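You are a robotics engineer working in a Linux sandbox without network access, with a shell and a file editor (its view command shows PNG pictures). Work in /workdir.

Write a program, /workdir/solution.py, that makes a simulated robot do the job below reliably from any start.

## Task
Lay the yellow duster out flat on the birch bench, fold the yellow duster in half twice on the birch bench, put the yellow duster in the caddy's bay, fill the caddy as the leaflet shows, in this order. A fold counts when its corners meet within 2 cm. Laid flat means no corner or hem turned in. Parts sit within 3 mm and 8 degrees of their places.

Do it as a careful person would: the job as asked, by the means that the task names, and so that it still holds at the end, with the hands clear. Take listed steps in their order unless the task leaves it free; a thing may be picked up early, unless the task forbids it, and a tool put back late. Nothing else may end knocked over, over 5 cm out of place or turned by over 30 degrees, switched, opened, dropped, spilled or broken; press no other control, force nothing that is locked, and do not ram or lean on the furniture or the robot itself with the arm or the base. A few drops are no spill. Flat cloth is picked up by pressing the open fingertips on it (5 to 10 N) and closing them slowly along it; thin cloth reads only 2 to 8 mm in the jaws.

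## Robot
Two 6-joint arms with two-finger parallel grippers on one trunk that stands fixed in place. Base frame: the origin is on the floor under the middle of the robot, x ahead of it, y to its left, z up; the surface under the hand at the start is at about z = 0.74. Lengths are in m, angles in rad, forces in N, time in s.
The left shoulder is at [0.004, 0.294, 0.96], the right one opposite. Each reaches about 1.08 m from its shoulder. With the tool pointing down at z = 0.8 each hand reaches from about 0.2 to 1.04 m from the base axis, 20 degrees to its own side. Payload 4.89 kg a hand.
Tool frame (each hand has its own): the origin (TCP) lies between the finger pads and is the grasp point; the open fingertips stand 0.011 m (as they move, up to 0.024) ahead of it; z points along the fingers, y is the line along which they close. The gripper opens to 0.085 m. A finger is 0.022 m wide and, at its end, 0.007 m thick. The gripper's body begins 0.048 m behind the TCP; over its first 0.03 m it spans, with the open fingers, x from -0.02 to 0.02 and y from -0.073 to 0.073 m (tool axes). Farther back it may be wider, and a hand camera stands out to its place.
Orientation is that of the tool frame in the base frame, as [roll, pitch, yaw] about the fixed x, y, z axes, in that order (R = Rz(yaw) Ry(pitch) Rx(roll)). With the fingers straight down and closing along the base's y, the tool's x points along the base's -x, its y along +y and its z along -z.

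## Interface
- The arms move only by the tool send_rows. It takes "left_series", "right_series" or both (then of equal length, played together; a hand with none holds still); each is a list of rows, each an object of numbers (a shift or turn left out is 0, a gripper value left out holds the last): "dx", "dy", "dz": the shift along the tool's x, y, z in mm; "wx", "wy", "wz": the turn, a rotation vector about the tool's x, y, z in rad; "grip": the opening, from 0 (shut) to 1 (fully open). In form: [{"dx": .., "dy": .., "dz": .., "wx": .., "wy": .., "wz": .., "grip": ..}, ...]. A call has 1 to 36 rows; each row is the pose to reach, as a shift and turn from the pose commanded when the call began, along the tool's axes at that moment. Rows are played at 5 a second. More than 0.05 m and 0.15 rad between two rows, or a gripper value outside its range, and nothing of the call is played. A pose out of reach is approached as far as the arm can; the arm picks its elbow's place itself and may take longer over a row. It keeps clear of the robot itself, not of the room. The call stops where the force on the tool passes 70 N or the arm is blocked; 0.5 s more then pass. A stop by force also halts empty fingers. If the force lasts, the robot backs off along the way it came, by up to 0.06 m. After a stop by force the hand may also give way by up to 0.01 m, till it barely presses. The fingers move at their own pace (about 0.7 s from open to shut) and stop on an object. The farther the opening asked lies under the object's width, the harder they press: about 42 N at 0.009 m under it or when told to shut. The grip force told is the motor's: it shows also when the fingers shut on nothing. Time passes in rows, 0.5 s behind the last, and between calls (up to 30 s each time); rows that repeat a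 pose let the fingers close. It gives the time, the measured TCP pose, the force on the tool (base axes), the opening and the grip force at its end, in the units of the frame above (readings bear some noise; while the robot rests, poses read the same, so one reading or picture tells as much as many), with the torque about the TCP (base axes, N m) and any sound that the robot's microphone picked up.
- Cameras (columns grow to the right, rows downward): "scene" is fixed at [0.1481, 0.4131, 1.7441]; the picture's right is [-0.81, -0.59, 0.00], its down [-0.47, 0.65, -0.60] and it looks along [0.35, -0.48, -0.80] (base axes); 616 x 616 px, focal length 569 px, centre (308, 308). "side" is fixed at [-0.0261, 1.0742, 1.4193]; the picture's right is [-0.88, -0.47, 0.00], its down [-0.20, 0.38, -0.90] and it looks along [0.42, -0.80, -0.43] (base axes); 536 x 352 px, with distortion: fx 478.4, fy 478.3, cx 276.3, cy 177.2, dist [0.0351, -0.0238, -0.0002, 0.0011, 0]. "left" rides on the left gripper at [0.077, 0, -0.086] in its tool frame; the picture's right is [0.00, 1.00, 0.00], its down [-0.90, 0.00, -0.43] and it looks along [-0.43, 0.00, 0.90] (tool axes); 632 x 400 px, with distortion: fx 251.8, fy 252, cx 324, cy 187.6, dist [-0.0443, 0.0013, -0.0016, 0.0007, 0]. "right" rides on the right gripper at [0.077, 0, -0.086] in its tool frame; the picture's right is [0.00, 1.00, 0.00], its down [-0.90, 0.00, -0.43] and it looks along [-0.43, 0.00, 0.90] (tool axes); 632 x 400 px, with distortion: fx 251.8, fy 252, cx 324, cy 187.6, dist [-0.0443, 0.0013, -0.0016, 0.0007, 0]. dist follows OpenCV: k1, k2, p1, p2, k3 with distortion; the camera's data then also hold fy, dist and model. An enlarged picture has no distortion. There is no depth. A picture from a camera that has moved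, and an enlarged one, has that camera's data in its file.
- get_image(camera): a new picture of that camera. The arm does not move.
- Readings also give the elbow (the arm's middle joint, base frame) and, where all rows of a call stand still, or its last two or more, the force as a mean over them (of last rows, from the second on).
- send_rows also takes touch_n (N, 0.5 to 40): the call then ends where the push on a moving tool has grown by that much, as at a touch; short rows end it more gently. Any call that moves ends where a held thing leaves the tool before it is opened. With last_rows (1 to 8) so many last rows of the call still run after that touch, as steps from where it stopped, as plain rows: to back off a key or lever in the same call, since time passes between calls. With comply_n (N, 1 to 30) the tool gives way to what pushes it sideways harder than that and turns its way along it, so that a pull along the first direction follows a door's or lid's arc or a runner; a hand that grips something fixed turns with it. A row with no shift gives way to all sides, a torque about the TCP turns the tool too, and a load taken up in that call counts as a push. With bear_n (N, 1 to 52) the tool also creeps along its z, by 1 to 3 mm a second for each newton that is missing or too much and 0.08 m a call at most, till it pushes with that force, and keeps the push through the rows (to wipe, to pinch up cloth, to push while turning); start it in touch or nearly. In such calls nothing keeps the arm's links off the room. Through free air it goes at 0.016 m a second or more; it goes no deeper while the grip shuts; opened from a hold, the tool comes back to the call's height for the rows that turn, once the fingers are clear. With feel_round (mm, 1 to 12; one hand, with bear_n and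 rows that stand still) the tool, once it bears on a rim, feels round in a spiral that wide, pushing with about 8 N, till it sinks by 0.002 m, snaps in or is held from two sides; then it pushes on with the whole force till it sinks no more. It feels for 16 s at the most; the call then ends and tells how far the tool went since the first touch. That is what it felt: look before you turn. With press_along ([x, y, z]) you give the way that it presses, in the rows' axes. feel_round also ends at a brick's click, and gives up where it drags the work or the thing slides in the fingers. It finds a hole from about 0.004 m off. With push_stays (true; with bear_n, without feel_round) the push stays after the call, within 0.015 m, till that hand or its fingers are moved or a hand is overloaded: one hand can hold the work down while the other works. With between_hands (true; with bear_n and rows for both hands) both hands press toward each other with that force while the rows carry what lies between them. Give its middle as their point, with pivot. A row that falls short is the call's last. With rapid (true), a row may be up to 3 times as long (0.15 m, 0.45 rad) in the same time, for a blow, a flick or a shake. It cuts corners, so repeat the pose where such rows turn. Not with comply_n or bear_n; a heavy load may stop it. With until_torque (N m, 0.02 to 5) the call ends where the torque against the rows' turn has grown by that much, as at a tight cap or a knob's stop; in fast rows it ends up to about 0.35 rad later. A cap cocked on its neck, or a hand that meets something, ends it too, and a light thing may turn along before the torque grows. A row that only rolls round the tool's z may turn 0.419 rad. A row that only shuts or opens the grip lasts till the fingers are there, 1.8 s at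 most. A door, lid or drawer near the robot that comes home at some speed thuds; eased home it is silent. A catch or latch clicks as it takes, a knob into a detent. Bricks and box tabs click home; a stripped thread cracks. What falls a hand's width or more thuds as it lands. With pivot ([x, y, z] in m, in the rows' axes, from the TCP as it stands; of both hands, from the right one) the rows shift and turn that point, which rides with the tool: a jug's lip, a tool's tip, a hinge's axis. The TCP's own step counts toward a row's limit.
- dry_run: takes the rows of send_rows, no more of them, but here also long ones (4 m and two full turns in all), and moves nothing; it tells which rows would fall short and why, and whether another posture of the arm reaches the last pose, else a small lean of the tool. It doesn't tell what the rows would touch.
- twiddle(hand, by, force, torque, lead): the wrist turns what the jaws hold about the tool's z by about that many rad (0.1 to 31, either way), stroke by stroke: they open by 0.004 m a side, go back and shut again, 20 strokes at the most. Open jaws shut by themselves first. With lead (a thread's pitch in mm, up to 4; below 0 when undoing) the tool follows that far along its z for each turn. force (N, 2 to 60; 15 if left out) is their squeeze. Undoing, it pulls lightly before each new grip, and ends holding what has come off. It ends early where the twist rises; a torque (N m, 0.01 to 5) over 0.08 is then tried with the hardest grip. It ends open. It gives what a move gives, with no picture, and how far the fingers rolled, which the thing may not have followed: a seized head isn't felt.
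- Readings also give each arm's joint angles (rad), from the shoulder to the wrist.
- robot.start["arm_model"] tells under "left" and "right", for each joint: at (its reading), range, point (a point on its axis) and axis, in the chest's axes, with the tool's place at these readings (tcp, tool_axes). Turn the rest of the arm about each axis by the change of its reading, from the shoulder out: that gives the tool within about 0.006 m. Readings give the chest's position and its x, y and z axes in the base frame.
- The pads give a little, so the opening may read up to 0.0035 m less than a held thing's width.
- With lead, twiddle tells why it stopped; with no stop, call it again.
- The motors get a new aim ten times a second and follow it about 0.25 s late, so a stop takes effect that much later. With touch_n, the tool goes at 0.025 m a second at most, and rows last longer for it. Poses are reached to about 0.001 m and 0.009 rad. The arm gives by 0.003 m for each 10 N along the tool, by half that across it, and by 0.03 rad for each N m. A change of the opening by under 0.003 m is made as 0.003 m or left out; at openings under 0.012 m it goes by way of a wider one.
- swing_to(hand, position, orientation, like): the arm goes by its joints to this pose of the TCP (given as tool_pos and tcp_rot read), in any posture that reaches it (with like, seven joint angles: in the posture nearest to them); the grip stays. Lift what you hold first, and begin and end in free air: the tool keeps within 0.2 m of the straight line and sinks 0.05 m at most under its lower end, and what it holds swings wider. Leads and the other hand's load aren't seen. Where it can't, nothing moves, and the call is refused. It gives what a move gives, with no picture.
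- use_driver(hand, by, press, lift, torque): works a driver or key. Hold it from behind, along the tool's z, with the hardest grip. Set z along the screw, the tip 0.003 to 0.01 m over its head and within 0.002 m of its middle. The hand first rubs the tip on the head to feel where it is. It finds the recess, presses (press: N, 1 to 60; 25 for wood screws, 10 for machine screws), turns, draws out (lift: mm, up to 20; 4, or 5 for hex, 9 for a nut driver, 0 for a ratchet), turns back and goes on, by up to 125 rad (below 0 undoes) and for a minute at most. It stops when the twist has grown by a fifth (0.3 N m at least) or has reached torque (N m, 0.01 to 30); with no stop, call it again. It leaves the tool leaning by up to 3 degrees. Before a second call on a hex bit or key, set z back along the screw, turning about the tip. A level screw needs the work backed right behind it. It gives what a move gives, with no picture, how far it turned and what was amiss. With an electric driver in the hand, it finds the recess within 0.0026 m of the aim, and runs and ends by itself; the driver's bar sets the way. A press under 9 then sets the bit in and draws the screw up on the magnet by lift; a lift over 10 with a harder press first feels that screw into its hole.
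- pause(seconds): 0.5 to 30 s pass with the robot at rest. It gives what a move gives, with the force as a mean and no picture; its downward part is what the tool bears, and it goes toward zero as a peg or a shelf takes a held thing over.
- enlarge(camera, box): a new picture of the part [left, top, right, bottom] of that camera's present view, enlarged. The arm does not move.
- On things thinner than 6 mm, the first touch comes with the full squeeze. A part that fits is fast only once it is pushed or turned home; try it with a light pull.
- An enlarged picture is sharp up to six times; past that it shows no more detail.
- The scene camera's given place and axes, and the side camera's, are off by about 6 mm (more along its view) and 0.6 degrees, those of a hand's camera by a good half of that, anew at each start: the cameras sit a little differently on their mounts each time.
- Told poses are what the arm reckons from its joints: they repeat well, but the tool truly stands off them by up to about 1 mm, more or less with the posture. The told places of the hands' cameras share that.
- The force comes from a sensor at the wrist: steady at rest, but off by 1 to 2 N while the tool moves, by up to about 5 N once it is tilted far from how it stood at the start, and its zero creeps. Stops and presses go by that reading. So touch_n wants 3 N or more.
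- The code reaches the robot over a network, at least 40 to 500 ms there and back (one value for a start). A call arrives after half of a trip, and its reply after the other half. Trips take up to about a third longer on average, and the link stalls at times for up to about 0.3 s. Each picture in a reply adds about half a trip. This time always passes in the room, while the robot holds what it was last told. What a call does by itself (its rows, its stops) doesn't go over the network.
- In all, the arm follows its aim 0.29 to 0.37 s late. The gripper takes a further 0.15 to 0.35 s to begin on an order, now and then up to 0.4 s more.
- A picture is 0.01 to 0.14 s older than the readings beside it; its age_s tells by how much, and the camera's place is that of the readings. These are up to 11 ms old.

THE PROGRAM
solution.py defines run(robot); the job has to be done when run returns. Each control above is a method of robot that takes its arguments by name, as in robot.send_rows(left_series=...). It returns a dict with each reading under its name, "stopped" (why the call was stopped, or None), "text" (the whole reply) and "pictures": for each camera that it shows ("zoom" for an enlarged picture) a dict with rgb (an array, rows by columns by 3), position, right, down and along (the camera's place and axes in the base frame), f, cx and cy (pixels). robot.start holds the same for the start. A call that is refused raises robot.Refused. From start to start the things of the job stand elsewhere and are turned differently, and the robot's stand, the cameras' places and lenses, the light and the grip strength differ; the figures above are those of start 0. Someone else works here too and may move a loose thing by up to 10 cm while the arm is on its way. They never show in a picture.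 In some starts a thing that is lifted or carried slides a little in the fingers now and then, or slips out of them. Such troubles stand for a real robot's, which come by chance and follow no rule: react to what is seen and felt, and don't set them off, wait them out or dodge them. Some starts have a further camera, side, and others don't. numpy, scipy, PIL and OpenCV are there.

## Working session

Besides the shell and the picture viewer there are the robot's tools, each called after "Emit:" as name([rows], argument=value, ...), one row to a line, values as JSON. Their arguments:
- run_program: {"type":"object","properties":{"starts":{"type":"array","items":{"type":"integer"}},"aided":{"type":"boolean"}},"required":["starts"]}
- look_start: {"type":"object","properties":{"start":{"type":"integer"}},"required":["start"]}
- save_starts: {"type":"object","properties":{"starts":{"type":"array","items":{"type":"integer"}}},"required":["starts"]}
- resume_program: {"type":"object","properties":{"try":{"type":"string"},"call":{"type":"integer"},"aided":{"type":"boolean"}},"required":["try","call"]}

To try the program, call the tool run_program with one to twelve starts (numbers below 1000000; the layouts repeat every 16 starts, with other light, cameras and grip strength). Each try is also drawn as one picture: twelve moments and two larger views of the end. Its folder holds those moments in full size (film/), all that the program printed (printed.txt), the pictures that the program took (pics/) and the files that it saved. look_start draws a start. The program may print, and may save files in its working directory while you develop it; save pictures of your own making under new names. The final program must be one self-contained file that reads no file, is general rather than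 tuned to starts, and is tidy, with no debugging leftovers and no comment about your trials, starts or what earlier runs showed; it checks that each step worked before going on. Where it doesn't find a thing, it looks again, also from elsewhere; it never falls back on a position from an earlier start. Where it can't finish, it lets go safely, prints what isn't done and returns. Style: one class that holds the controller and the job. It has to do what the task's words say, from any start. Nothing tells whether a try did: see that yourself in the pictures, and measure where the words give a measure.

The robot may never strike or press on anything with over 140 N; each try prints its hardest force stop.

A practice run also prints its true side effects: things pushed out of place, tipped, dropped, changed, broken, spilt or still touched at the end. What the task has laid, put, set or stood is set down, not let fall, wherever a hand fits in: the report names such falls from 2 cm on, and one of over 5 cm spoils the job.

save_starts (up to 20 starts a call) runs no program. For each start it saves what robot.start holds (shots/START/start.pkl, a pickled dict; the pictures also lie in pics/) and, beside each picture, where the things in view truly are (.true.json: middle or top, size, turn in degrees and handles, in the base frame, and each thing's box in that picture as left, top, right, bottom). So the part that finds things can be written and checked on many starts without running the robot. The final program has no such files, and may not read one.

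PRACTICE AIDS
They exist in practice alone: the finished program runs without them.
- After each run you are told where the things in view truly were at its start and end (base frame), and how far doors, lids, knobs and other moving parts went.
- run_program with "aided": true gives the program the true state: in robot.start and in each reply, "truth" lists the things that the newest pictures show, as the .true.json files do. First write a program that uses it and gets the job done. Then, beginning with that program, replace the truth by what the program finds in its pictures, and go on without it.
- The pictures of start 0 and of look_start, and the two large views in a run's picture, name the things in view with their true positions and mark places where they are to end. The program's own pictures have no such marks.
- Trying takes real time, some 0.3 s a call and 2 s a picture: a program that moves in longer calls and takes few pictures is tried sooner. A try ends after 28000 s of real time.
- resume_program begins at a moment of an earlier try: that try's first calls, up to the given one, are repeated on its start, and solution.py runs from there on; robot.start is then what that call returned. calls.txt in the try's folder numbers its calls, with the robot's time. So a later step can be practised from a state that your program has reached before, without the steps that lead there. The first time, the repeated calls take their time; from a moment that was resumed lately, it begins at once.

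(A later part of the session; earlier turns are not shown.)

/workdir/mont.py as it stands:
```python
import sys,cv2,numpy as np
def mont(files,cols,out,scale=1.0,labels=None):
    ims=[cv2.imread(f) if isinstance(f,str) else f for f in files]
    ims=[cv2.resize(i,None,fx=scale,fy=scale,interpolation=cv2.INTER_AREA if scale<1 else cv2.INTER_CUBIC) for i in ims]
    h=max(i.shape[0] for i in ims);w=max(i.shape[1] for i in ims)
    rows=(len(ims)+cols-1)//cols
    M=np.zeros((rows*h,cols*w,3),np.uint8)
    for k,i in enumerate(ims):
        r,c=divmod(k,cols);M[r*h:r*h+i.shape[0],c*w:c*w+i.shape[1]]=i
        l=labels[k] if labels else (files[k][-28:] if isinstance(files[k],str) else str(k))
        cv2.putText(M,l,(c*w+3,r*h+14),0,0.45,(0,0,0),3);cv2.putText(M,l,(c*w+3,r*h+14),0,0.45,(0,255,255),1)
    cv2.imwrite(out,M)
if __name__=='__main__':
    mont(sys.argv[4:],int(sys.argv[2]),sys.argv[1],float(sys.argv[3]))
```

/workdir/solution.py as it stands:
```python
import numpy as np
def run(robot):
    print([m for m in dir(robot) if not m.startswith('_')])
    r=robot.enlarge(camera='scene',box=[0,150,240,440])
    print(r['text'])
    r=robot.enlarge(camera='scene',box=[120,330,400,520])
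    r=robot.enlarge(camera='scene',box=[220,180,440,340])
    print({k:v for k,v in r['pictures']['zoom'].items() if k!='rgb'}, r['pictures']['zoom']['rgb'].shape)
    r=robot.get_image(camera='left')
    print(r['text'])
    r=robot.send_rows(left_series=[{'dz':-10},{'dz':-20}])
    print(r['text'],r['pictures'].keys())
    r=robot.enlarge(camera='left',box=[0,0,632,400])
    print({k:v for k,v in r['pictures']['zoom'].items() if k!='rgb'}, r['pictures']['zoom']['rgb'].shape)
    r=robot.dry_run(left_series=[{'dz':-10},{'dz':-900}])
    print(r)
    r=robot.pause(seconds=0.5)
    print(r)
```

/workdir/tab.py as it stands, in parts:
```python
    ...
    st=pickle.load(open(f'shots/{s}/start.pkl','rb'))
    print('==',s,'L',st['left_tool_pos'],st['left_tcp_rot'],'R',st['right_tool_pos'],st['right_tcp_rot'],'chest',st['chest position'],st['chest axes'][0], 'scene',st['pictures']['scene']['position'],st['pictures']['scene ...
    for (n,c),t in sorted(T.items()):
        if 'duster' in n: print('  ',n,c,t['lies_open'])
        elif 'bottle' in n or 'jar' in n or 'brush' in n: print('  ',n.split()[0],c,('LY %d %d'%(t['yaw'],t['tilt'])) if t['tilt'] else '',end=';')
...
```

View /workdir/runs/003_start3/film.png

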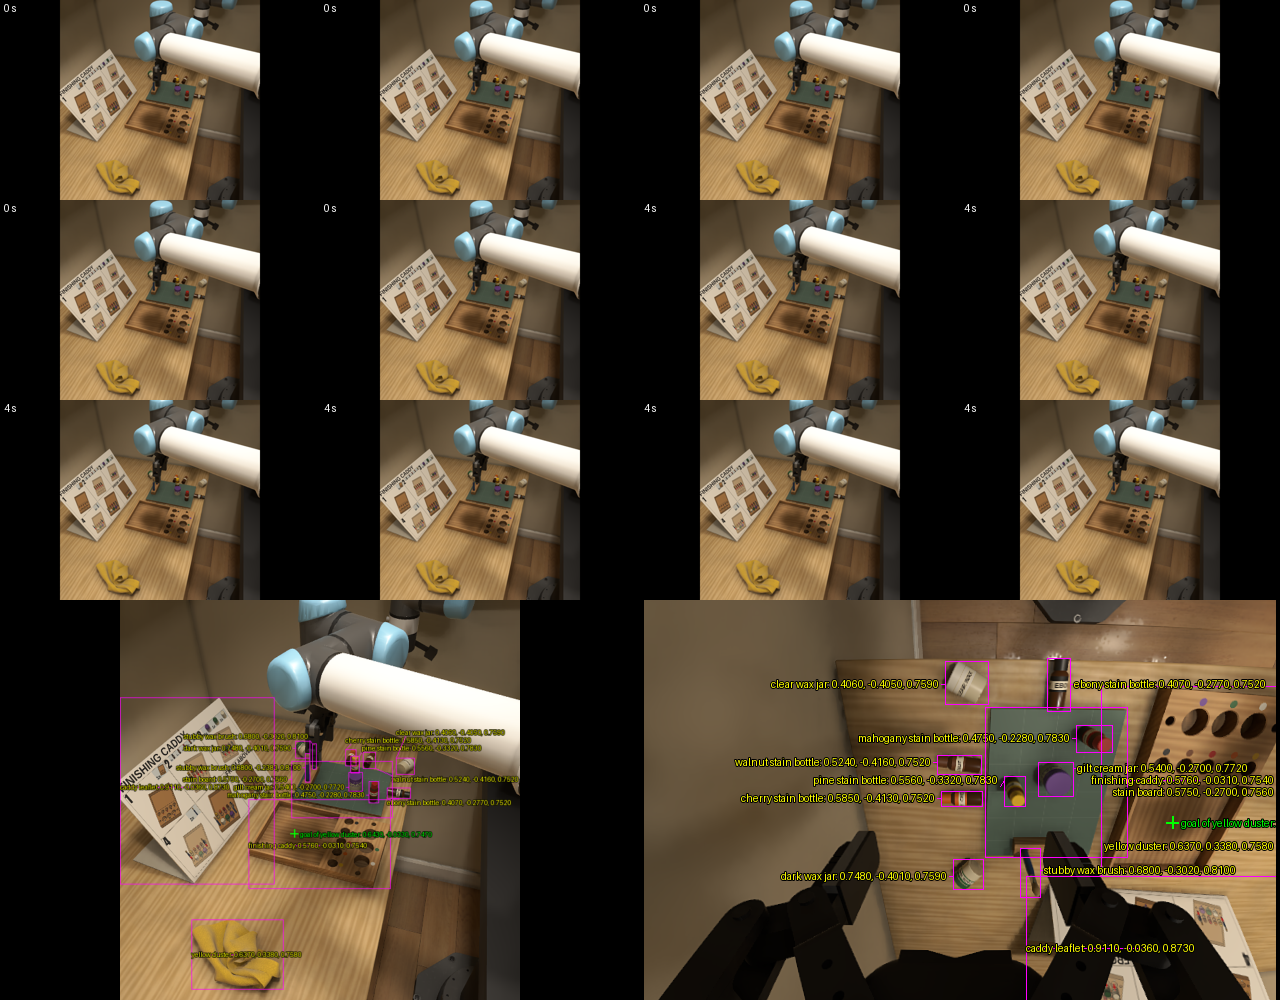

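```bash
cd /workdir; python3 mont.py v/a.png 2 1 runs/003_start3/pics/00{1,2,3,6}_zoom.png
```

```text
(no output)
```

View /workdir/v/a.png

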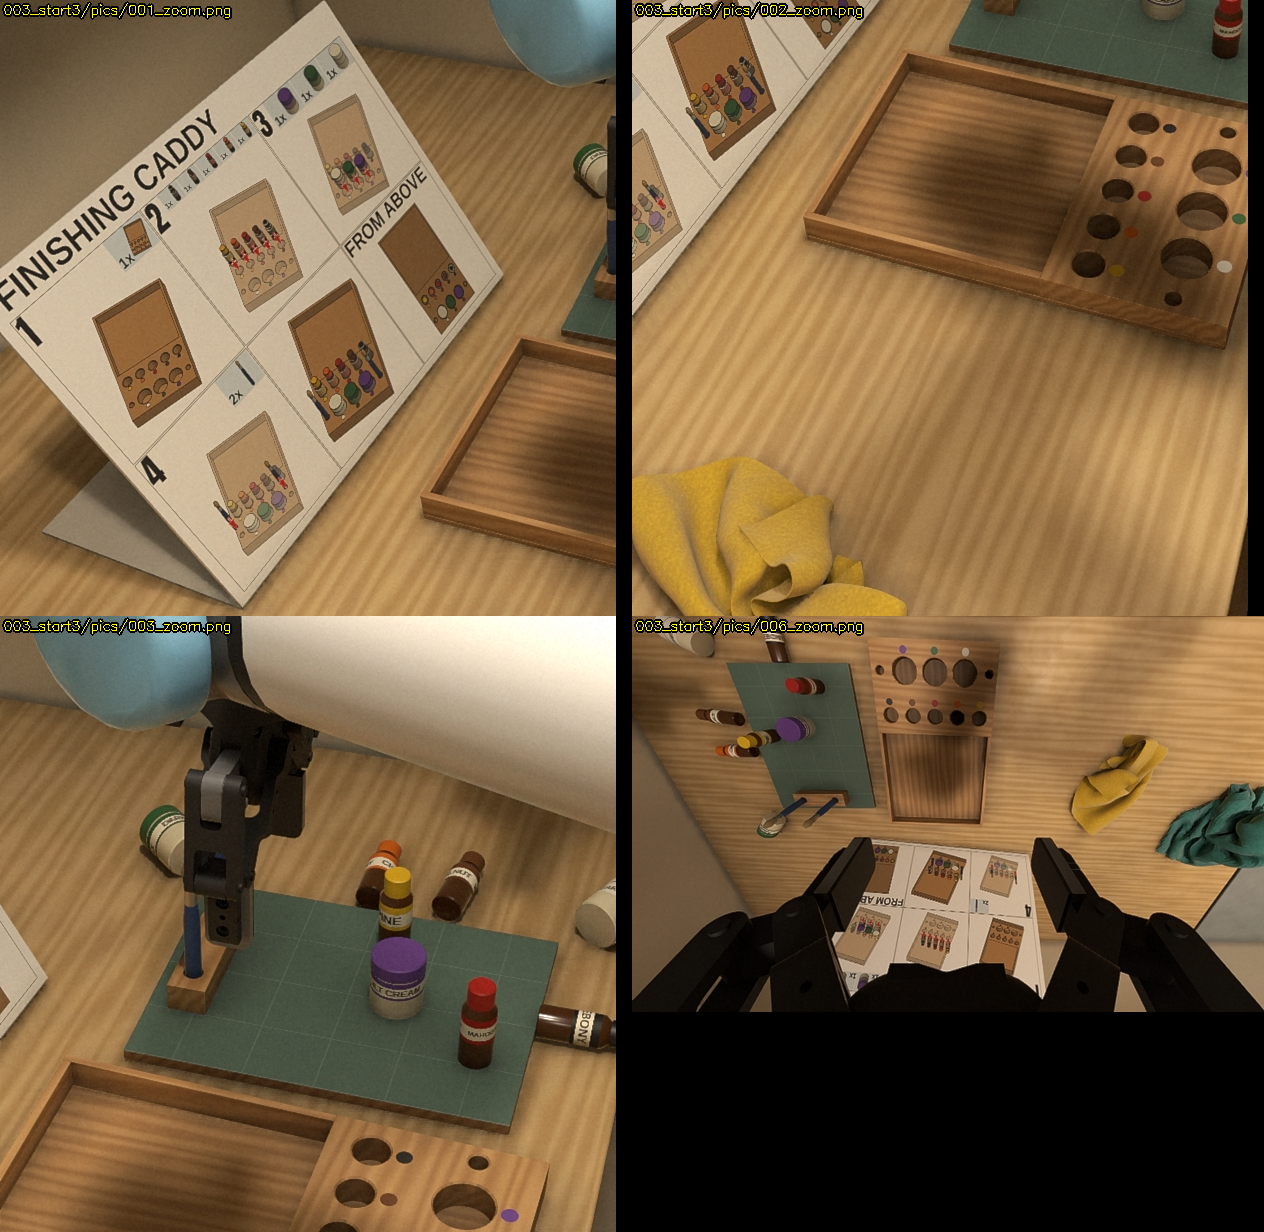

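```bash
cd /workdir; python3 mont.py v/a.png 4 0.9 $(for i in $(seq 0 15); do echo shots/$i/pics/000_side.png; done);  python3 mont.py v/b.png 4 0.76 $(for i in $(seq 0 15); do echo shots/$i/pics/000_left.png; done); for i in $(seq 0 15); do python3 -c "
import json;d=json.load(open('shots/$i/pics/000_side.json'));e=json.load(open('shots/$i/pics/000_left.json'));print($i,d['position'],d['f'],e['cx'],e['cy'],e['dist'])"; done
```

```text
0 [-0.0261, 1.0742, 1.4193] 478.4 324.0 187.6 [-0.0443, 0.0013, -0.0016, 0.0007, 0]
1 [0.3594, -0.0141, 1.9037] 342.5 324.0 187.6 [-0.0443, 0.0013, -0.0016, 0.0007, 0]
2 [-0.0336, 0.743, 1.0866] 478.4 324.0 187.6 [-0.0443, 0.0013, -0.0016, 0.0007, 0]
3 [0.748, 1.2774, 2.0584] 478.4 324.0 187.6 [-0.0443, 0.0013, -0.0016, 0.0007, 0]
4 [0.276, -0.0747, 1.8825] 350.6 324.0 187.6 [-0.0443, 0.0013, -0.0016, 0.0007, 0]
5 [0.8908, 0.3673, 1.7524] 376.4 324.0 187.6 [-0.0443, 0.0013, -0.0016, 0.0007, 0]
6 [0.1178, 0.803, 1.082] 478.4 324.0 187.6 [-0.0443, 0.0013, -0.0016, 0.0007, 0]
7 [0.2093, 0.7329, 1.1431] 478.4 324.0 187.6 [-0.0443, 0.0013, -0.0016, 0.0007, 0]
8 [-0.5048, 0.6054, 2.0632] 478.4 324.0 187.6 [-0.0443, 0.0013, -0.0016, 0.0007, 0]
9 [0.1062, 0.7106, 1.144] 478.4 324.0 187.6 [-0.0443, 0.0013, -0.0016, 0.0007, 0]
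10 [0.6054, 0.9314, 1.65] 478.4 324.0 187.6 [-0.0443, 0.0013, -0.0016, 0.0007, 0]
11 [0.232, 0.8055, 1.1099] 478.4 324.0 187.6 [-0.0443, 0.0013, -0.0016, 0.0007, 0]
12 [0.3337, -0.3716, 1.8805] 348.6 324.0 187.6 [-0.0443, 0.0013, -0.0016, 0.0007, 0]
13 [0.2662, 0.6843, 1.4243] 414.9 324.0 187.6 [-0.0443, 0.0013, -0.0016, 0.0007, 0]
14 [0.0499, 1.2059, 1.7903] 478.4 324.0 187.6 [-0.0443, 0.0013, -0.0016, 0.0007, 0]
15 [-0.1111, 1.7283, 2.1627] 478.4 324.0 187.6 [-0.0443, 0.0013, -0.0016, 0.0007, 0]
```

View /workdir/v/a.png

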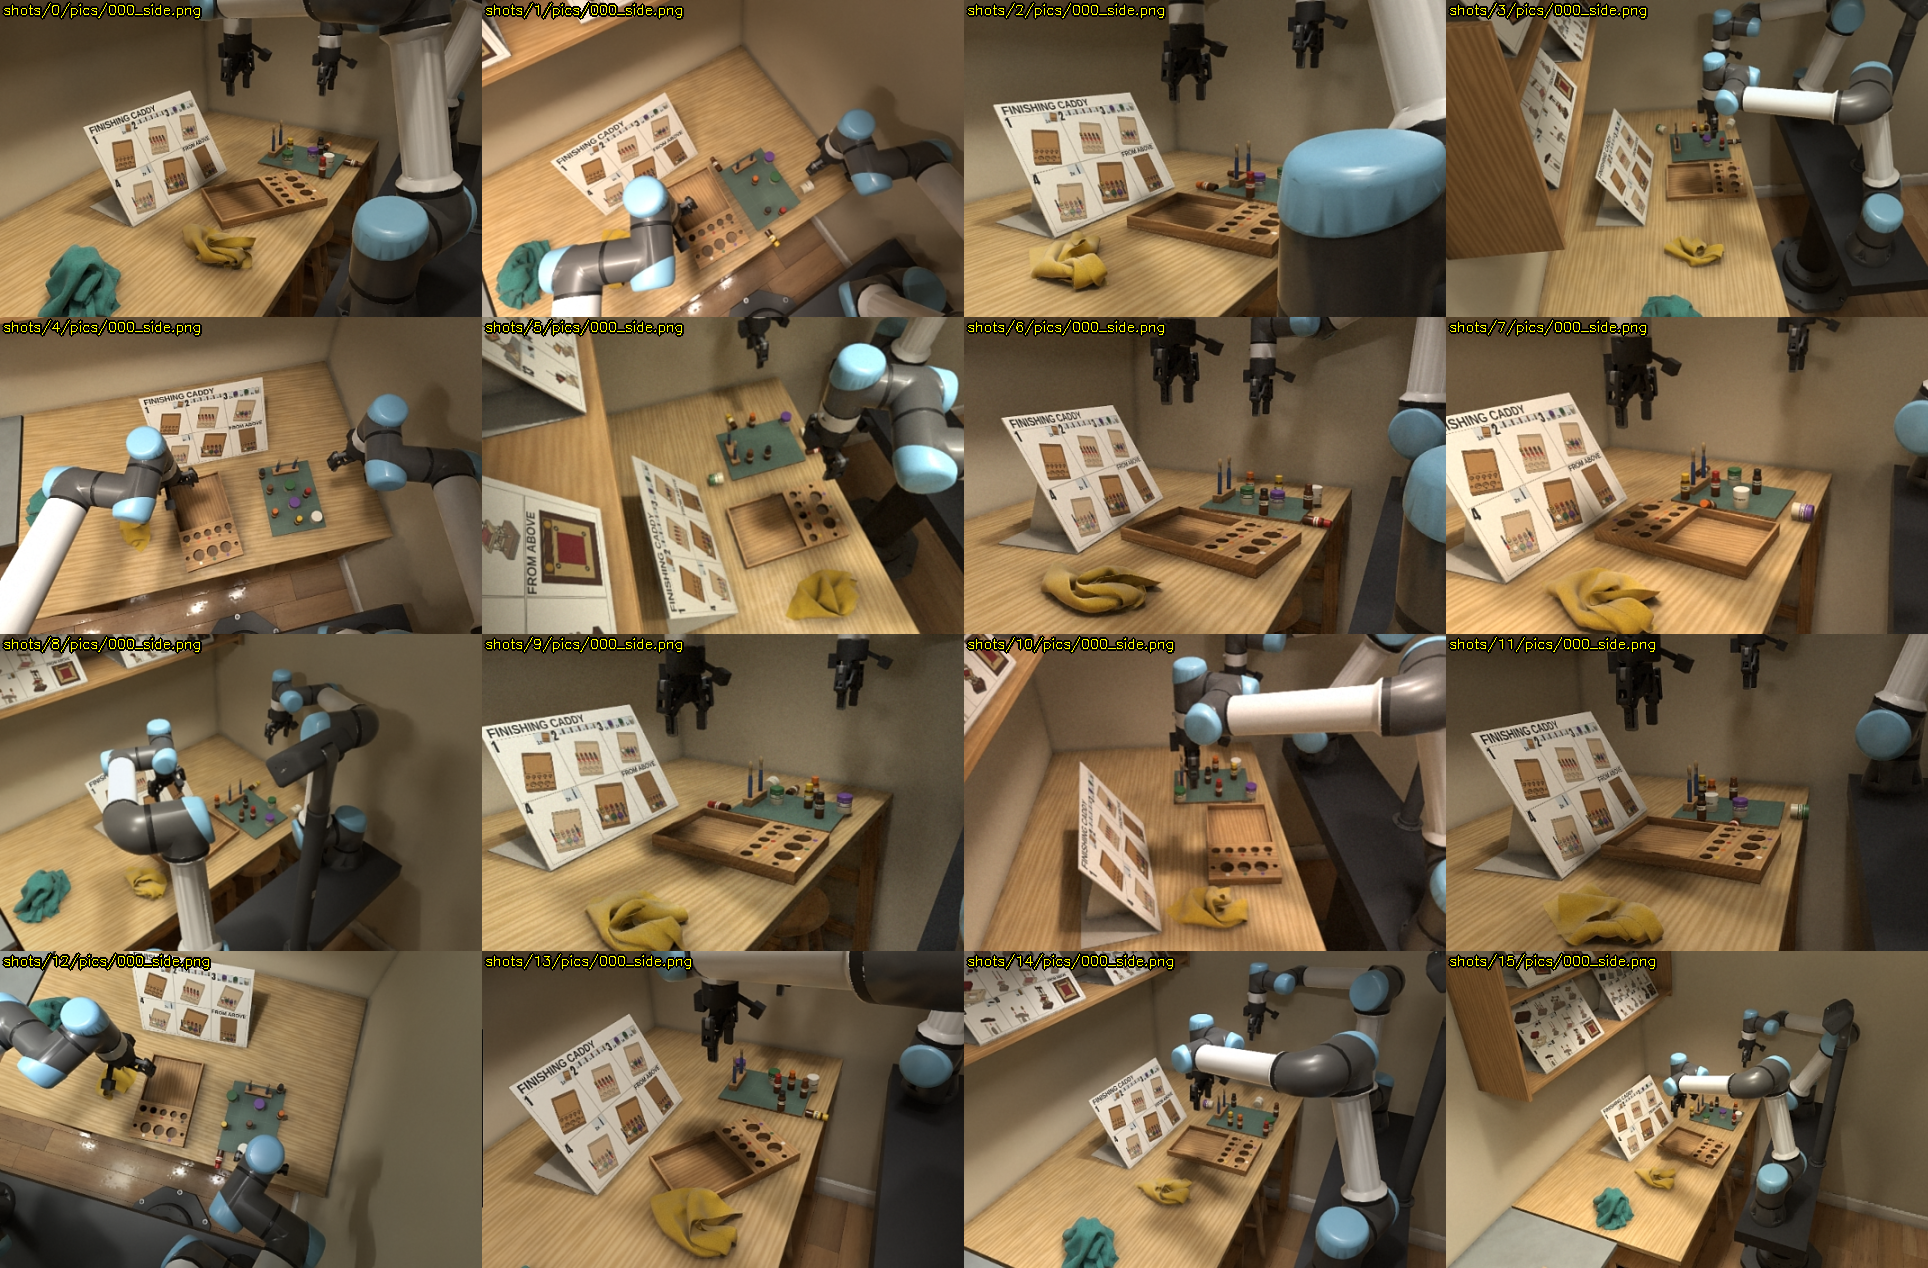

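View /workdir/v/b.png

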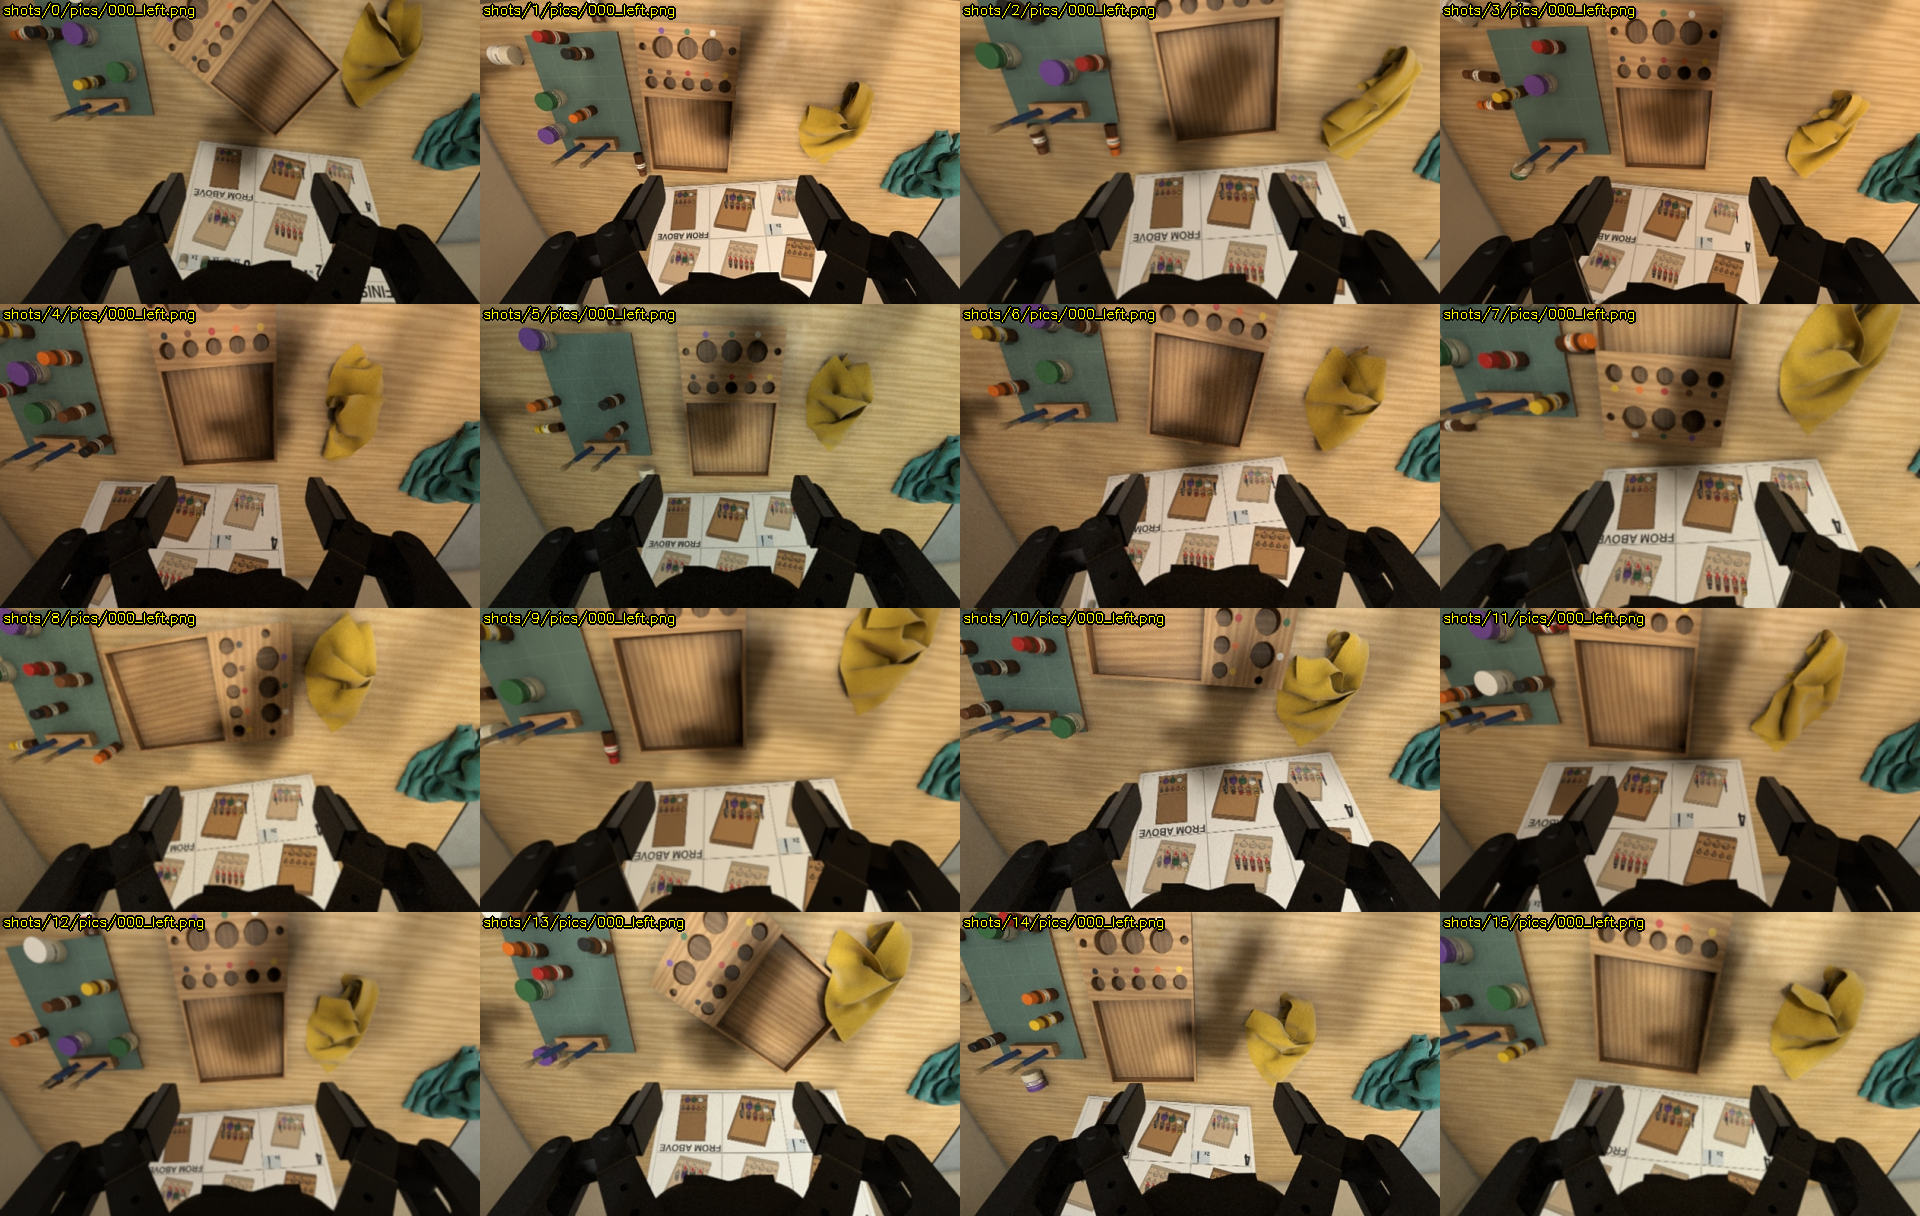

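```bash
mkdir -p /workdir/dev; cd /workdir/dev; cat > base.py <<'E'
import numpy as np, cv2, json, pickle
from scipy.spatial.transform import Rotation as Rot
np.set_printoptions(precision=4,suppress=True,linewidth=160)
A=np.array
def unit(v): v=np.asarray(v,float); return v/np.linalg.norm(v)
def rotv(v): return Rot.from_rotvec(v).as_matrix()
def rz(a): return rotv([0,0,a])
DOWN=np.diag([-1.,1,-1])
def down(yaw=0,pitch=0,roll=0):
    "yaw 0: camera on the robot side; pitch>0: fingers point away from the camera side"
    return rz(yaw)@rotv([0,-pitch,0])@rotv([roll,0,0])@DOWN
class Cam:
    def __init__(s,p):
        s.rgb=p.get('rgb'); s.pos=A(p['position'],float)
        R=A([p['right'],p['down'],p['along']],float); u,_,vt=np.linalg.svd(R); s.R=u@vt
        s.K=A([[p['f'],0,p['cx']],[0,p.get('fy',p['f']),p['cy']],[0,0,1.]]); s.dist=A(p.get('dist',[0]*5),float)
    def proj(s,P):
        P=np.asarray(P,float); c=(P-s.pos)@s.R.T; x=c[...,0]/c[...,2]; y=c[...,1]/c[...,2]
        k1,k2,p1,p2,k3=s.dist; r2=x*x+y*y; g=1+r2*(k1+r2*(k2+r2*k3))
        u=x*g+2*p1*x*y+p2*(r2+2*x*x); v=y*g+p1*(r2+2*y*y)+2*p2*x*y
        return np.stack([u*s.K[0,0]+s.K[0,2]-.5,v*s.K[1,1]+s.K[1,2]-.5],-1)
    def ray(s,uv):
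        uv=np.asarray(uv,float)+.5; n=cv2.undistortPoints(uv.reshape(-1,1,2),s.K,s.dist).reshape(uv.shape)
        d=np.concatenate([n,np.ones(n.shape[:-1]+(1,))],-1)@s.R; return d/np.linalg.norm(d,axis=-1,keepdims=True)
    def hit(s,uv,z):
        d=s.ray(uv); return s.pos+d*((z-s.pos[2])/d[...,2])[...,None]
    def top(s,x0,x1,y0,y1,z,res=0.001):
        X,Y=np.meshgrid(np.arange(x1,x0,-res),np.arange(y1,y0,-res),indexing='ij')
        uv=s.proj(np.stack([X,Y,np.full_like(X,z)],-1)).astype(np.float32)
        return cv2.remap(s.rgb,uv[...,0],uv[...,1],cv2.INTER_LINEAR)
def load(f):
    p=json.load(open(f.replace('.png','.json'))); p['rgb']=cv2.imread(f)[...,::-1].copy(); return Cam(p)
class Ctl:
    def __init__(s,robot):
        s.robot=robot; s.r=dict(robot.start); s.cmd={}; s.truth=robot.start.get('truth'); s.n=0
        for h in('left','right'): s.cmd[h]=s.pose(h)
    def pose(s,h): return A(s.r[h+'_tool_pos'],float),Rot.from_euler('xyz',s.r[h+'_tcp_rot']).as_matrix()
    def take(s,r):
        s.n+=1
        s.r.update(r)
        if r.get('truth'): s.truth=r['truth']
        return r
    def thing(s,n): return [t for t in s.truth if n in t['name']][0]
    def play(s,paths,**kw):
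        "paths: hand -> list of (p,R,grip)"
        n=max(len(v) for v in paths.values()); r=None
        for i in range(0,n,36):
            args={}
            for h,v in paths.items():
                v=v+[v[-1]]*(n-len(v)); p0,R0=s.cmd[h]; rows=[]
                for p,R,g in v[i:i+36]:
                    d=R0.T@(p-p0)*1000; w=Rot.from_matrix(R0.T@R).as_rotvec()
                    row=dict(zip(('dx','dy','dz','wx','wy','wz'),map(float,[*d,*w])))
                    if g is not None: row['grip']=float(np.clip(g/0.085,0,1))
                    rows.append(row)
                args[h+'_series']=rows; s.cmd[h]=(p,R)
            r=s.take(s.robot.send_rows(**args,**kw))
            if r['stopped'] or 'bear_n' in kw or 'short' in r['text']:
                print('  note',s.n,r['stopped'],[l for l in r['text'].split('\n') if not l.startswith(('left_','right_','chest','time_s'))])
                for h in paths: s.cmd[h]=s.pose(h)
                if r['stopped']: break
        return r
    def line(s,a,b,v=0.2,w=0.6,g=None,n=None):
        (p0,R0),(p1,R1)=a,b; rv=Rot.from_matrix(R0.T@R1).as_rotvec()
        n=n or max(1,int(np.ceil(max(np.linalg.norm(p1-p0)/v,np.linalg.norm(rv)/w)*5)))
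        return [(p0+(p1-p0)*t,R0@rotv(rv*t),g) for t in np.arange(1,n+1)/n]
    def go(s,h,p=None,R=None,g=None,v=0.2,w=0.6,**kw):
        p0,R0=s.cmd[h]; p=p0 if p is None else A(p,float); R=R0 if R is None else R
        return s.play({h:s.line((p0,R0),(p,R),v,w,g)},**kw)
    def go2(s,L,Rr,v=0.2,g=None,**kw):
        T={'left':L,'right':Rr}; T={h:(A(t[0],float),s.cmd[h][1] if t[1] is None else t[1]) for h,t in T.items()}
        n=max(len(s.line(s.cmd[h],T[h],v)) for h in T)
        return s.play({h:s.line(s.cmd[h],T[h],g=g,n=n) for h in T},**kw)
    def rel(s,h,d,**kw): return s.go(h,s.cmd[h][0]+A(d),**kw)
    def grip(s,h,g,n=1): return s.play({h:[(*s.cmd[h],g)]*n})
    def pic(s,c): return Cam(s.take(s.robot.get_image(camera=c))['pictures'][c])
    def zoom(s,c,box): return Cam(s.take(s.robot.enlarge(camera=c,box=[int(b) for b in box]))['pictures']['zoom'])
    def st(s,h,tag=''):
        print(s.n,tag,'t',s.r['time_s'],h,s.r[h+'_tool_pos'],'err',s.pose(h)[0]-s.cmd[h][0],'F',s.r[h+'_contact_force'],'w',s.r[h+'_grip_width'],s.r[h+'_gripper_force'])
    def cl(s,tag=''):
        t=s.thing('duster'); print(s.n,tag,'duster',t['centre'],t['own_corners'],t['lies_open'],t['top_z'])
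E
cat > e1.py <<'E'
def run(robot):
    c=Ctl(robot); h='left'
    d=c.thing('duster'); C=A(d['centre'])
    c.go(h,[C[0],C[1],1.05],down(0,-0.3)); c.st(h)
    c.pic(h); c.zoom(h,[200,100,450,260]); c.cl()
    oc=A(d['own_corners']); k=np.argmax(np.linalg.norm(oc[:,:2]-C[:2],axis=1)); P=oc[k]
    u=unit(C[:2]-P[:2]); G=P[:2]+u*0.025
    yaw=np.arctan2(u[1],u[0]); yaw=(yaw+np.pi/2)%np.pi-np.pi/2
    c.go(h,[*G,0.82],down(yaw),g=0.05); c.st(h); c.pic(h)
    c.go(h,[*G,0.775]); c.st(h)
    r=c.go(h,[*G,0.745],touch_n=4,v=0.02); c.st(h,'touch'); print(r['text'])
    c.pic(h)
    p,R=c.cmd[h]
    r=c.play({h:[(p,R,g) for g in [0.05,0.05,0.05]+list(np.linspace(0.05,0,10))+[0,0]]},bear_n=7); c.st(h,'pinch'); print(r['text'])
    c.pic(h)
    c.rel(h,[0,0,0.1],v=0.1); c.st(h); c.pic(h); c.cl()
    c.go(h,[0.5,0.33,1.25],down(0)); c.st(h); c.pic('scene'); c.pic('side'); c.cl()
    c.go('right',[0.5,-0.1,1.05],down(np.pi/2,0.9)); c.st('right'); c.pic('right'); c.cl()
    c.take(robot.pause(seconds=2)); c.pic('right');c.cl()
    c.go(h,[0.40,0.33,1.15]); c.st(h)
    c.go(h,[0.75,0.40,0.80],v=0.12); c.st(h); c.pic('scene'); c.pic('side'); c.cl()
    c.go(h,[0.75,0.40,0.765],v=0.12); c.grip(h,0.05); c.rel(h,[0,0,0.1]);
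    c.go(h,[0.55,0.35,1.1],down(0,-0.3)); c.pic(h); c.cl()
E
cat base.py e1.py > ../solution.py
```

```text
(no output)
```

Emit:
run_program(starts=[3], aided=true)

```text
start 3: the program ran to its end; ended at 39 s after 28 calls; force stops 0; side effects: none; picture: runs/004_start3/film.png
truly, at the start (base frame, m): yellow duster middle [0.637, 0.338, 0.758], its own corners [[0.622, 0.298, 0.741], [0.554, 0.331, 0.741], [0.678, 0.313, 0.776], [0.766, 0.309, 0.741]], 25% lying open; birch bench top [0.785, 0.07, 0.74], turned 90.0 degrees; caddy's bay top [0.643, -0.033, 0.747], turned -92.0 degrees; finishing caddy middle [0.576, -0.031, 0.754], turned -92.0 degrees; pine stain bottle middle [0.556, -0.332, 0.783], turned -113.0 degrees; cherry stain bottle middle [0.585, -0.413, 0.752], turned 0.0 degrees; mahogany stain bottle middle [0.475, -0.228, 0.783], turned 139.0 degrees; walnut stain bottle middle [0.524, -0.416, 0.752], turned -7.0 degrees; ebony stain bottle middle [0.407, -0.277, 0.752], turned -90.0 degrees; clear wax jar middle [0.406, -0.405, 0.759], turned -25.0 degrees; dark wax jar middle [0.748, -0.401, 0.759], turned -132.0 degrees; gilt cream jar middle [0.54, -0.27, 0.772], turned -90.0 degrees; stubby wax brush middle [0.68, -0.238, 0.81], turned -90.0 degrees; stubby wax brush middle [0.68, -0.302, 0.81], turned -90.0 degrees; stain board middle [0.575, -0.27, 0.756], turned -90.0 degrees; caddy leaflet middle [0.911, -0.036, 0.873], turned -97.0 degrees
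truly, at the end (base frame, m): yellow duster middle [0.635, 0.403, 0.75], its own corners [[0.586, 0.385, 0.741], [0.504, 0.354, 0.743], [0.606, 0.292, 0.741], [0.777, 0.414, 0.741]], 46% lying open; birch bench top [0.785, 0.07, 0.74], turned 90.0 degrees; caddy's bay top [0.643, -0.033, 0.747], turned -92.0 degrees; finishing caddy middle [0.576, -0.031, 0.754], turned -92.0 degrees; pine stain bottle middle [0.556, -0.332, 0.783], turned -113.0 degrees; cherry stain bottle middle [0.585, -0.413, 0.752], turned 0.0 degrees; mahogany stain bottle middle [0.475, -0.228, 0.783], turned 139.0 degrees; walnut stain bottle middle [0.524, -0.416, 0.752], turned -7.0 degrees; ebony stain bottle middle [0.407, -0.277, 0.752], turned -90.0 degrees; clear wax jar middle [0.406, -0.405, 0.759], turned -25.0 degrees; dark wax jar middle [0.748, -0.401, 0.759], turned -132.0 degrees; gilt cream jar middle [0.54, -0.27, 0.772], turned -90.0 degrees; stubby wax brush middle [0.68, -0.238, 0.81], turned -90.0 degrees; stubby wax brush middle [0.68, -0.302, 0.81], turned -90.0 degrees; stain board middle [0.575, -0.27, 0.756], turned -90.0 degrees
 as much as was asked; the commanded pose now lies on the row's line, as far along as the tool got
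  note 9 None ["left joints allow a turn about the tool's z of: [2.793, -3.316]"]
9 pinch t 12.7 left [0.7426, 0.3141, 0.7647] err [0. 0. 0.] F [-1.6, -0.3, 8.0] w 0.0019 43.7
time_s: 12.7
left_tool_pos: [0.7426, 0.3141, 0.7647]
left_tcp_rot: [3.138, 0.002, 2.92]
left_contact_force: [-1.6, -0.3, 8.0]
left_mean force: [-0.35, -0.84, 7.55]
left_wrist_torque: [-0.02, 0.05, -0.01]
left_grip_width: 0.0019
left_gripper_force: 43.7
left_joint angles: [-0.04, 0.747, 0.0, 1.567, 2.316, 1.573, -0.262]
left_elbow: [0.349, 0.4249, 1.272]
right_tool_pos: [0.4692, -0.4056, 1.0345]
right_tcp_rot: [-3.142, 0.002, 3.14]
right_contact_force: [0.0, 0.2, 0.5]
right_mean force: [-0.12, 0.25, 0.75]
right_wrist_torque: [-0.04, -0.01, 0.01]
right_grip_width: 0.0851
right_gripper_force: 0.0
right_joint angles: [-0.298, -0.22, 0.0, 2.044, 1.827, 1.571, -0.297]
right_elbow: [-0.027, -0.386, 1.3749]
left joints allow a turn about the tool's z of: [2.793, -3.316]
chest position: [-0.0001, -0.0002, 0.96]
chest axes: [[1.0, 0.0, 0.0002], [0.0, 1.0, 0.0001], [-0.0002, -0.0001, 1.0]]
11  t 14.6 left [0.7419, 0.3142, 0.8609] err [-0.0007  0.0001 -0.0038] F [1.2, 0.4, -1.0] w 0.0019 43.2
12  duster [0.656, 0.333, 0.778] [[0.629, 0.3, 0.741], [0.557, 0.349, 0.743], [0.622, 0.24, 0.742], [0.77, 0.314, 0.84]] 0.23 0.866
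13  t 18.0 left [0.5002, 0.3318, 1.2459] err [ 0.0002  0.0018 -0.0041] F [0.9, 0.7, -0.1] w 0.0019 43.6
15  duster [0.489, 0.346, 1.097] [[0.521, 0.342, 1.033], [0.519, 0.346, 0.931], [0.489, 0.294, 1.024], [0.528, 0.338, 1.225]] 0.11 1.251
16  t 22.2 right [0.4996, -0.1003, 1.0497] err [-0.0004 -0.0003 -0.0003] F [0.1, 0.4, 0.3] w 0.0851 0.0
17  duster [0.484, 0.345, 1.097] [[0.513, 0.341, 1.032], [0.504, 0.346, 0.929], [0.487, 0.299, 1.024], [0.528, 0.338, 1.225]] 0.12 1.251
19  duster [0.483, 0.345, 1.097] [[0.512, 0.343, 1.031], [0.502, 0.348, 0.929], [0.486, 0.299, 1.024], [0.528, 0.338, 1.225]] 0.11 1.251
20  t 26.8 left [0.4004, 0.3312, 1.1466] err [ 0.0004  0.0012 -0.0034] F [0.9, 0.0, -0.1] w 0.0019 43.6
21  t 31.8 left [0.7491, 0.4002, 0.7961] err [-0.0009  0.0002 -0.0039] F [0.4, 0.1, 0.6] w 0.0019 43.3
23  duster [0.632, 0.4, 0.755] [[0.599, 0.392, 0.741], [0.504, 0.354, 0.743], [0.598, 0.297, 0.741], [0.777, 0.406, 0.775]] 0.43 0.801
28  duster [0.635, 0.403, 0.75] [[0.586, 0.385, 0.741], [0.504, 0.354, 0.743], [0.606, 0.292, 0.741], [0.777, 0.414, 0.741]] 0.46 0.774
```

```bash
cd /workdir; d=$(ls -d runs/* | tail -1); ls $d/pics; grep -v -E '^(right_|chest)' $d/printed.txt | cut -c1-400
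```

```text
000_left.json
000_left.png
000_right.json
000_right.png
000_scene.json
000_scene.png
000_side.json
000_side.png
002_left.json
002_left.png
003_zoom.json
003_zoom.png
006_left.json
006_left.png
009_left.json
009_left.png
012_left.json
012_left.png
014_left.json
014_left.png
017_scene.json
017_scene.png
018_side.json
018_side.png
020_right.json
020_right.png
023_right.json
023_right.png
027_scene.json
027_scene.png
028_side.json
028_side.png
034_left.json
034_left.png
1  t 2.5 left [0.6366, 0.3378, 1.0503] err [-0.0004 -0.0002  0.0003] F [1.2, -0.6, 0.3] w 0.0851 0.1
3  duster [0.637, 0.338, 0.758] [[0.622, 0.298, 0.741], [0.554, 0.331, 0.741], [0.678, 0.313, 0.776], [0.766, 0.309, 0.741]] 0.25 0.792
4  t 5.1 left [0.7416, 0.3142, 0.82] err [-0.     -0.0003  0.    ] F [0.0, 0.2, 0.8] w 0.0503 0.1
6  t 6.5 left [0.7416, 0.3144, 0.775] err [-0.     -0.0001  0.    ] F [0.3, 0.8, 0.0] w 0.0503 0.0
  note 7 stopped in row 6 (left hand): the force on the tool changed by as much as was asked; the commanded pose now lies on the row's line, as far along as the tool got ["left joints allow a turn about the tool's z of: [2.793, -3.316]", "stopped in row 6 (left hand): the force on the tool changed by as much as was asked; the commanded pose now lies on the row's line, as far along as the tool got"
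7 touch t 8.3 left [0.742, 0.3145, 0.7615] err [0. 0. 0.] F [0.1, 0.4, 1.4] w 0.0503 0.1
time_s: 8.3
left_tool_pos: [0.742, 0.3145, 0.7615]
left_tcp_rot: [-3.138, 0.0, 2.923]
left_contact_force: [0.1, 0.4, 1.4]
left_wrist_torque: [-0.05, 0.06, -0.01]
left_grip_width: 0.0503
left_gripper_force: 0.1
left_joint angles: [-0.044, 0.75, 0.0, 1.569, 2.318, 1.567, -0.262]
left_elbow: [0.35, 0.426, 1.2711]
left joints allow a turn about the tool's z of: [2.793, -3.316]
stopped in row 6 (left hand): the force on the tool changed by as much as was asked; the commanded pose now lies on the row's line, as far along as the tool got
  note 9 None ["left joints allow a turn about the tool's z of: [2.793, -3.316]"]
9 pinch t 12.7 left [0.7426, 0.3141, 0.7647] err [0. 0. 0.] F [-1.6, -0.3, 8.0] w 0.0019 43.7
time_s: 12.7
left_tool_pos: [0.7426, 0.3141, 0.7647]
left_tcp_rot: [3.138, 0.002, 2.92]
left_contact_force: [-1.6, -0.3, 8.0]
left_mean force: [-0.35, -0.84, 7.55]
left_wrist_torque: [-0.02, 0.05, -0.01]
left_grip_width: 0.0019
left_gripper_force: 43.7
left_joint angles: [-0.04, 0.747, 0.0, 1.567, 2.316, 1.573, -0.262]
left_elbow: [0.349, 0.4249, 1.272]
left joints allow a turn about the tool's z of: [2.793, -3.316]
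11  t 14.6 left [0.7419, 0.3142, 0.8609] err [-0.0007  0.0001 -0.0038] F [1.2, 0.4, -1.0] w 0.0019 43.2
12  duster [0.656, 0.333, 0.778] [[0.629, 0.3, 0.741], [0.557, 0.349, 0.743], [0.622, 0.24, 0.742], [0.77, 0.314, 0.84]] 0.23 0.866
13  t 18.0 left [0.5002, 0.3318, 1.2459] err [ 0.0002  0.0018 -0.0041] F [0.9, 0.7, -0.1] w 0.0019 43.6
15  duster [0.489, 0.346, 1.097] [[0.521, 0.342, 1.033], [0.519, 0.346, 0.931], [0.489, 0.294, 1.024], [0.528, 0.338, 1.225]] 0.11 1.251
16  t 22.2 right [0.4996, -0.1003, 1.0497] err [-0.0004 -0.0003 -0.0003] F [0.1, 0.4, 0.3] w 0.0851 0.0
17  duster [0.484, 0.345, 1.097] [[0.513, 0.341, 1.032], [0.504, 0.346, 0.929], [0.487, 0.299, 1.024], [0.528, 0.338, 1.225]] 0.12 1.251
19  duster [0.483, 0.345, 1.097] [[0.512, 0.343, 1.031], [0.502, 0.348, 0.929], [0.486, 0.299, 1.024], [0.528, 0.338, 1.225]] 0.11 1.251
20  t 26.8 left [0.4004, 0.3312, 1.1466] err [ 0.0004  0.0012 -0.0034] F [0.9, 0.0, -0.1] w 0.0019 43.6
21  t 31.8 left [0.7491, 0.4002, 0.7961] err [-0.0009  0.0002 -0.0039] F [0.4, 0.1, 0.6] w 0.0019 43.3
23  duster [0.632, 0.4, 0.755] [[0.599, 0.392, 0.741], [0.504, 0.354, 0.743], [0.598, 0.297, 0.741], [0.777, 0.406, 0.775]] 0.43 0.801
28  duster [0.635, 0.403, 0.75] [[0.586, 0.385, 0.741], [0.504, 0.354, 0.743], [0.606, 0.292, 0.741], [0.777, 0.414, 0.741]] 0.46 0.774
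```

```bash
cd /workdir; python3 mont.py v/a.png 3 1 runs/004_start3/pics/0{02_left,03_zoom,06_left,09_left,12_left,14_left,18_side,20_right,34_left}.png
```

```text
(no output)
```

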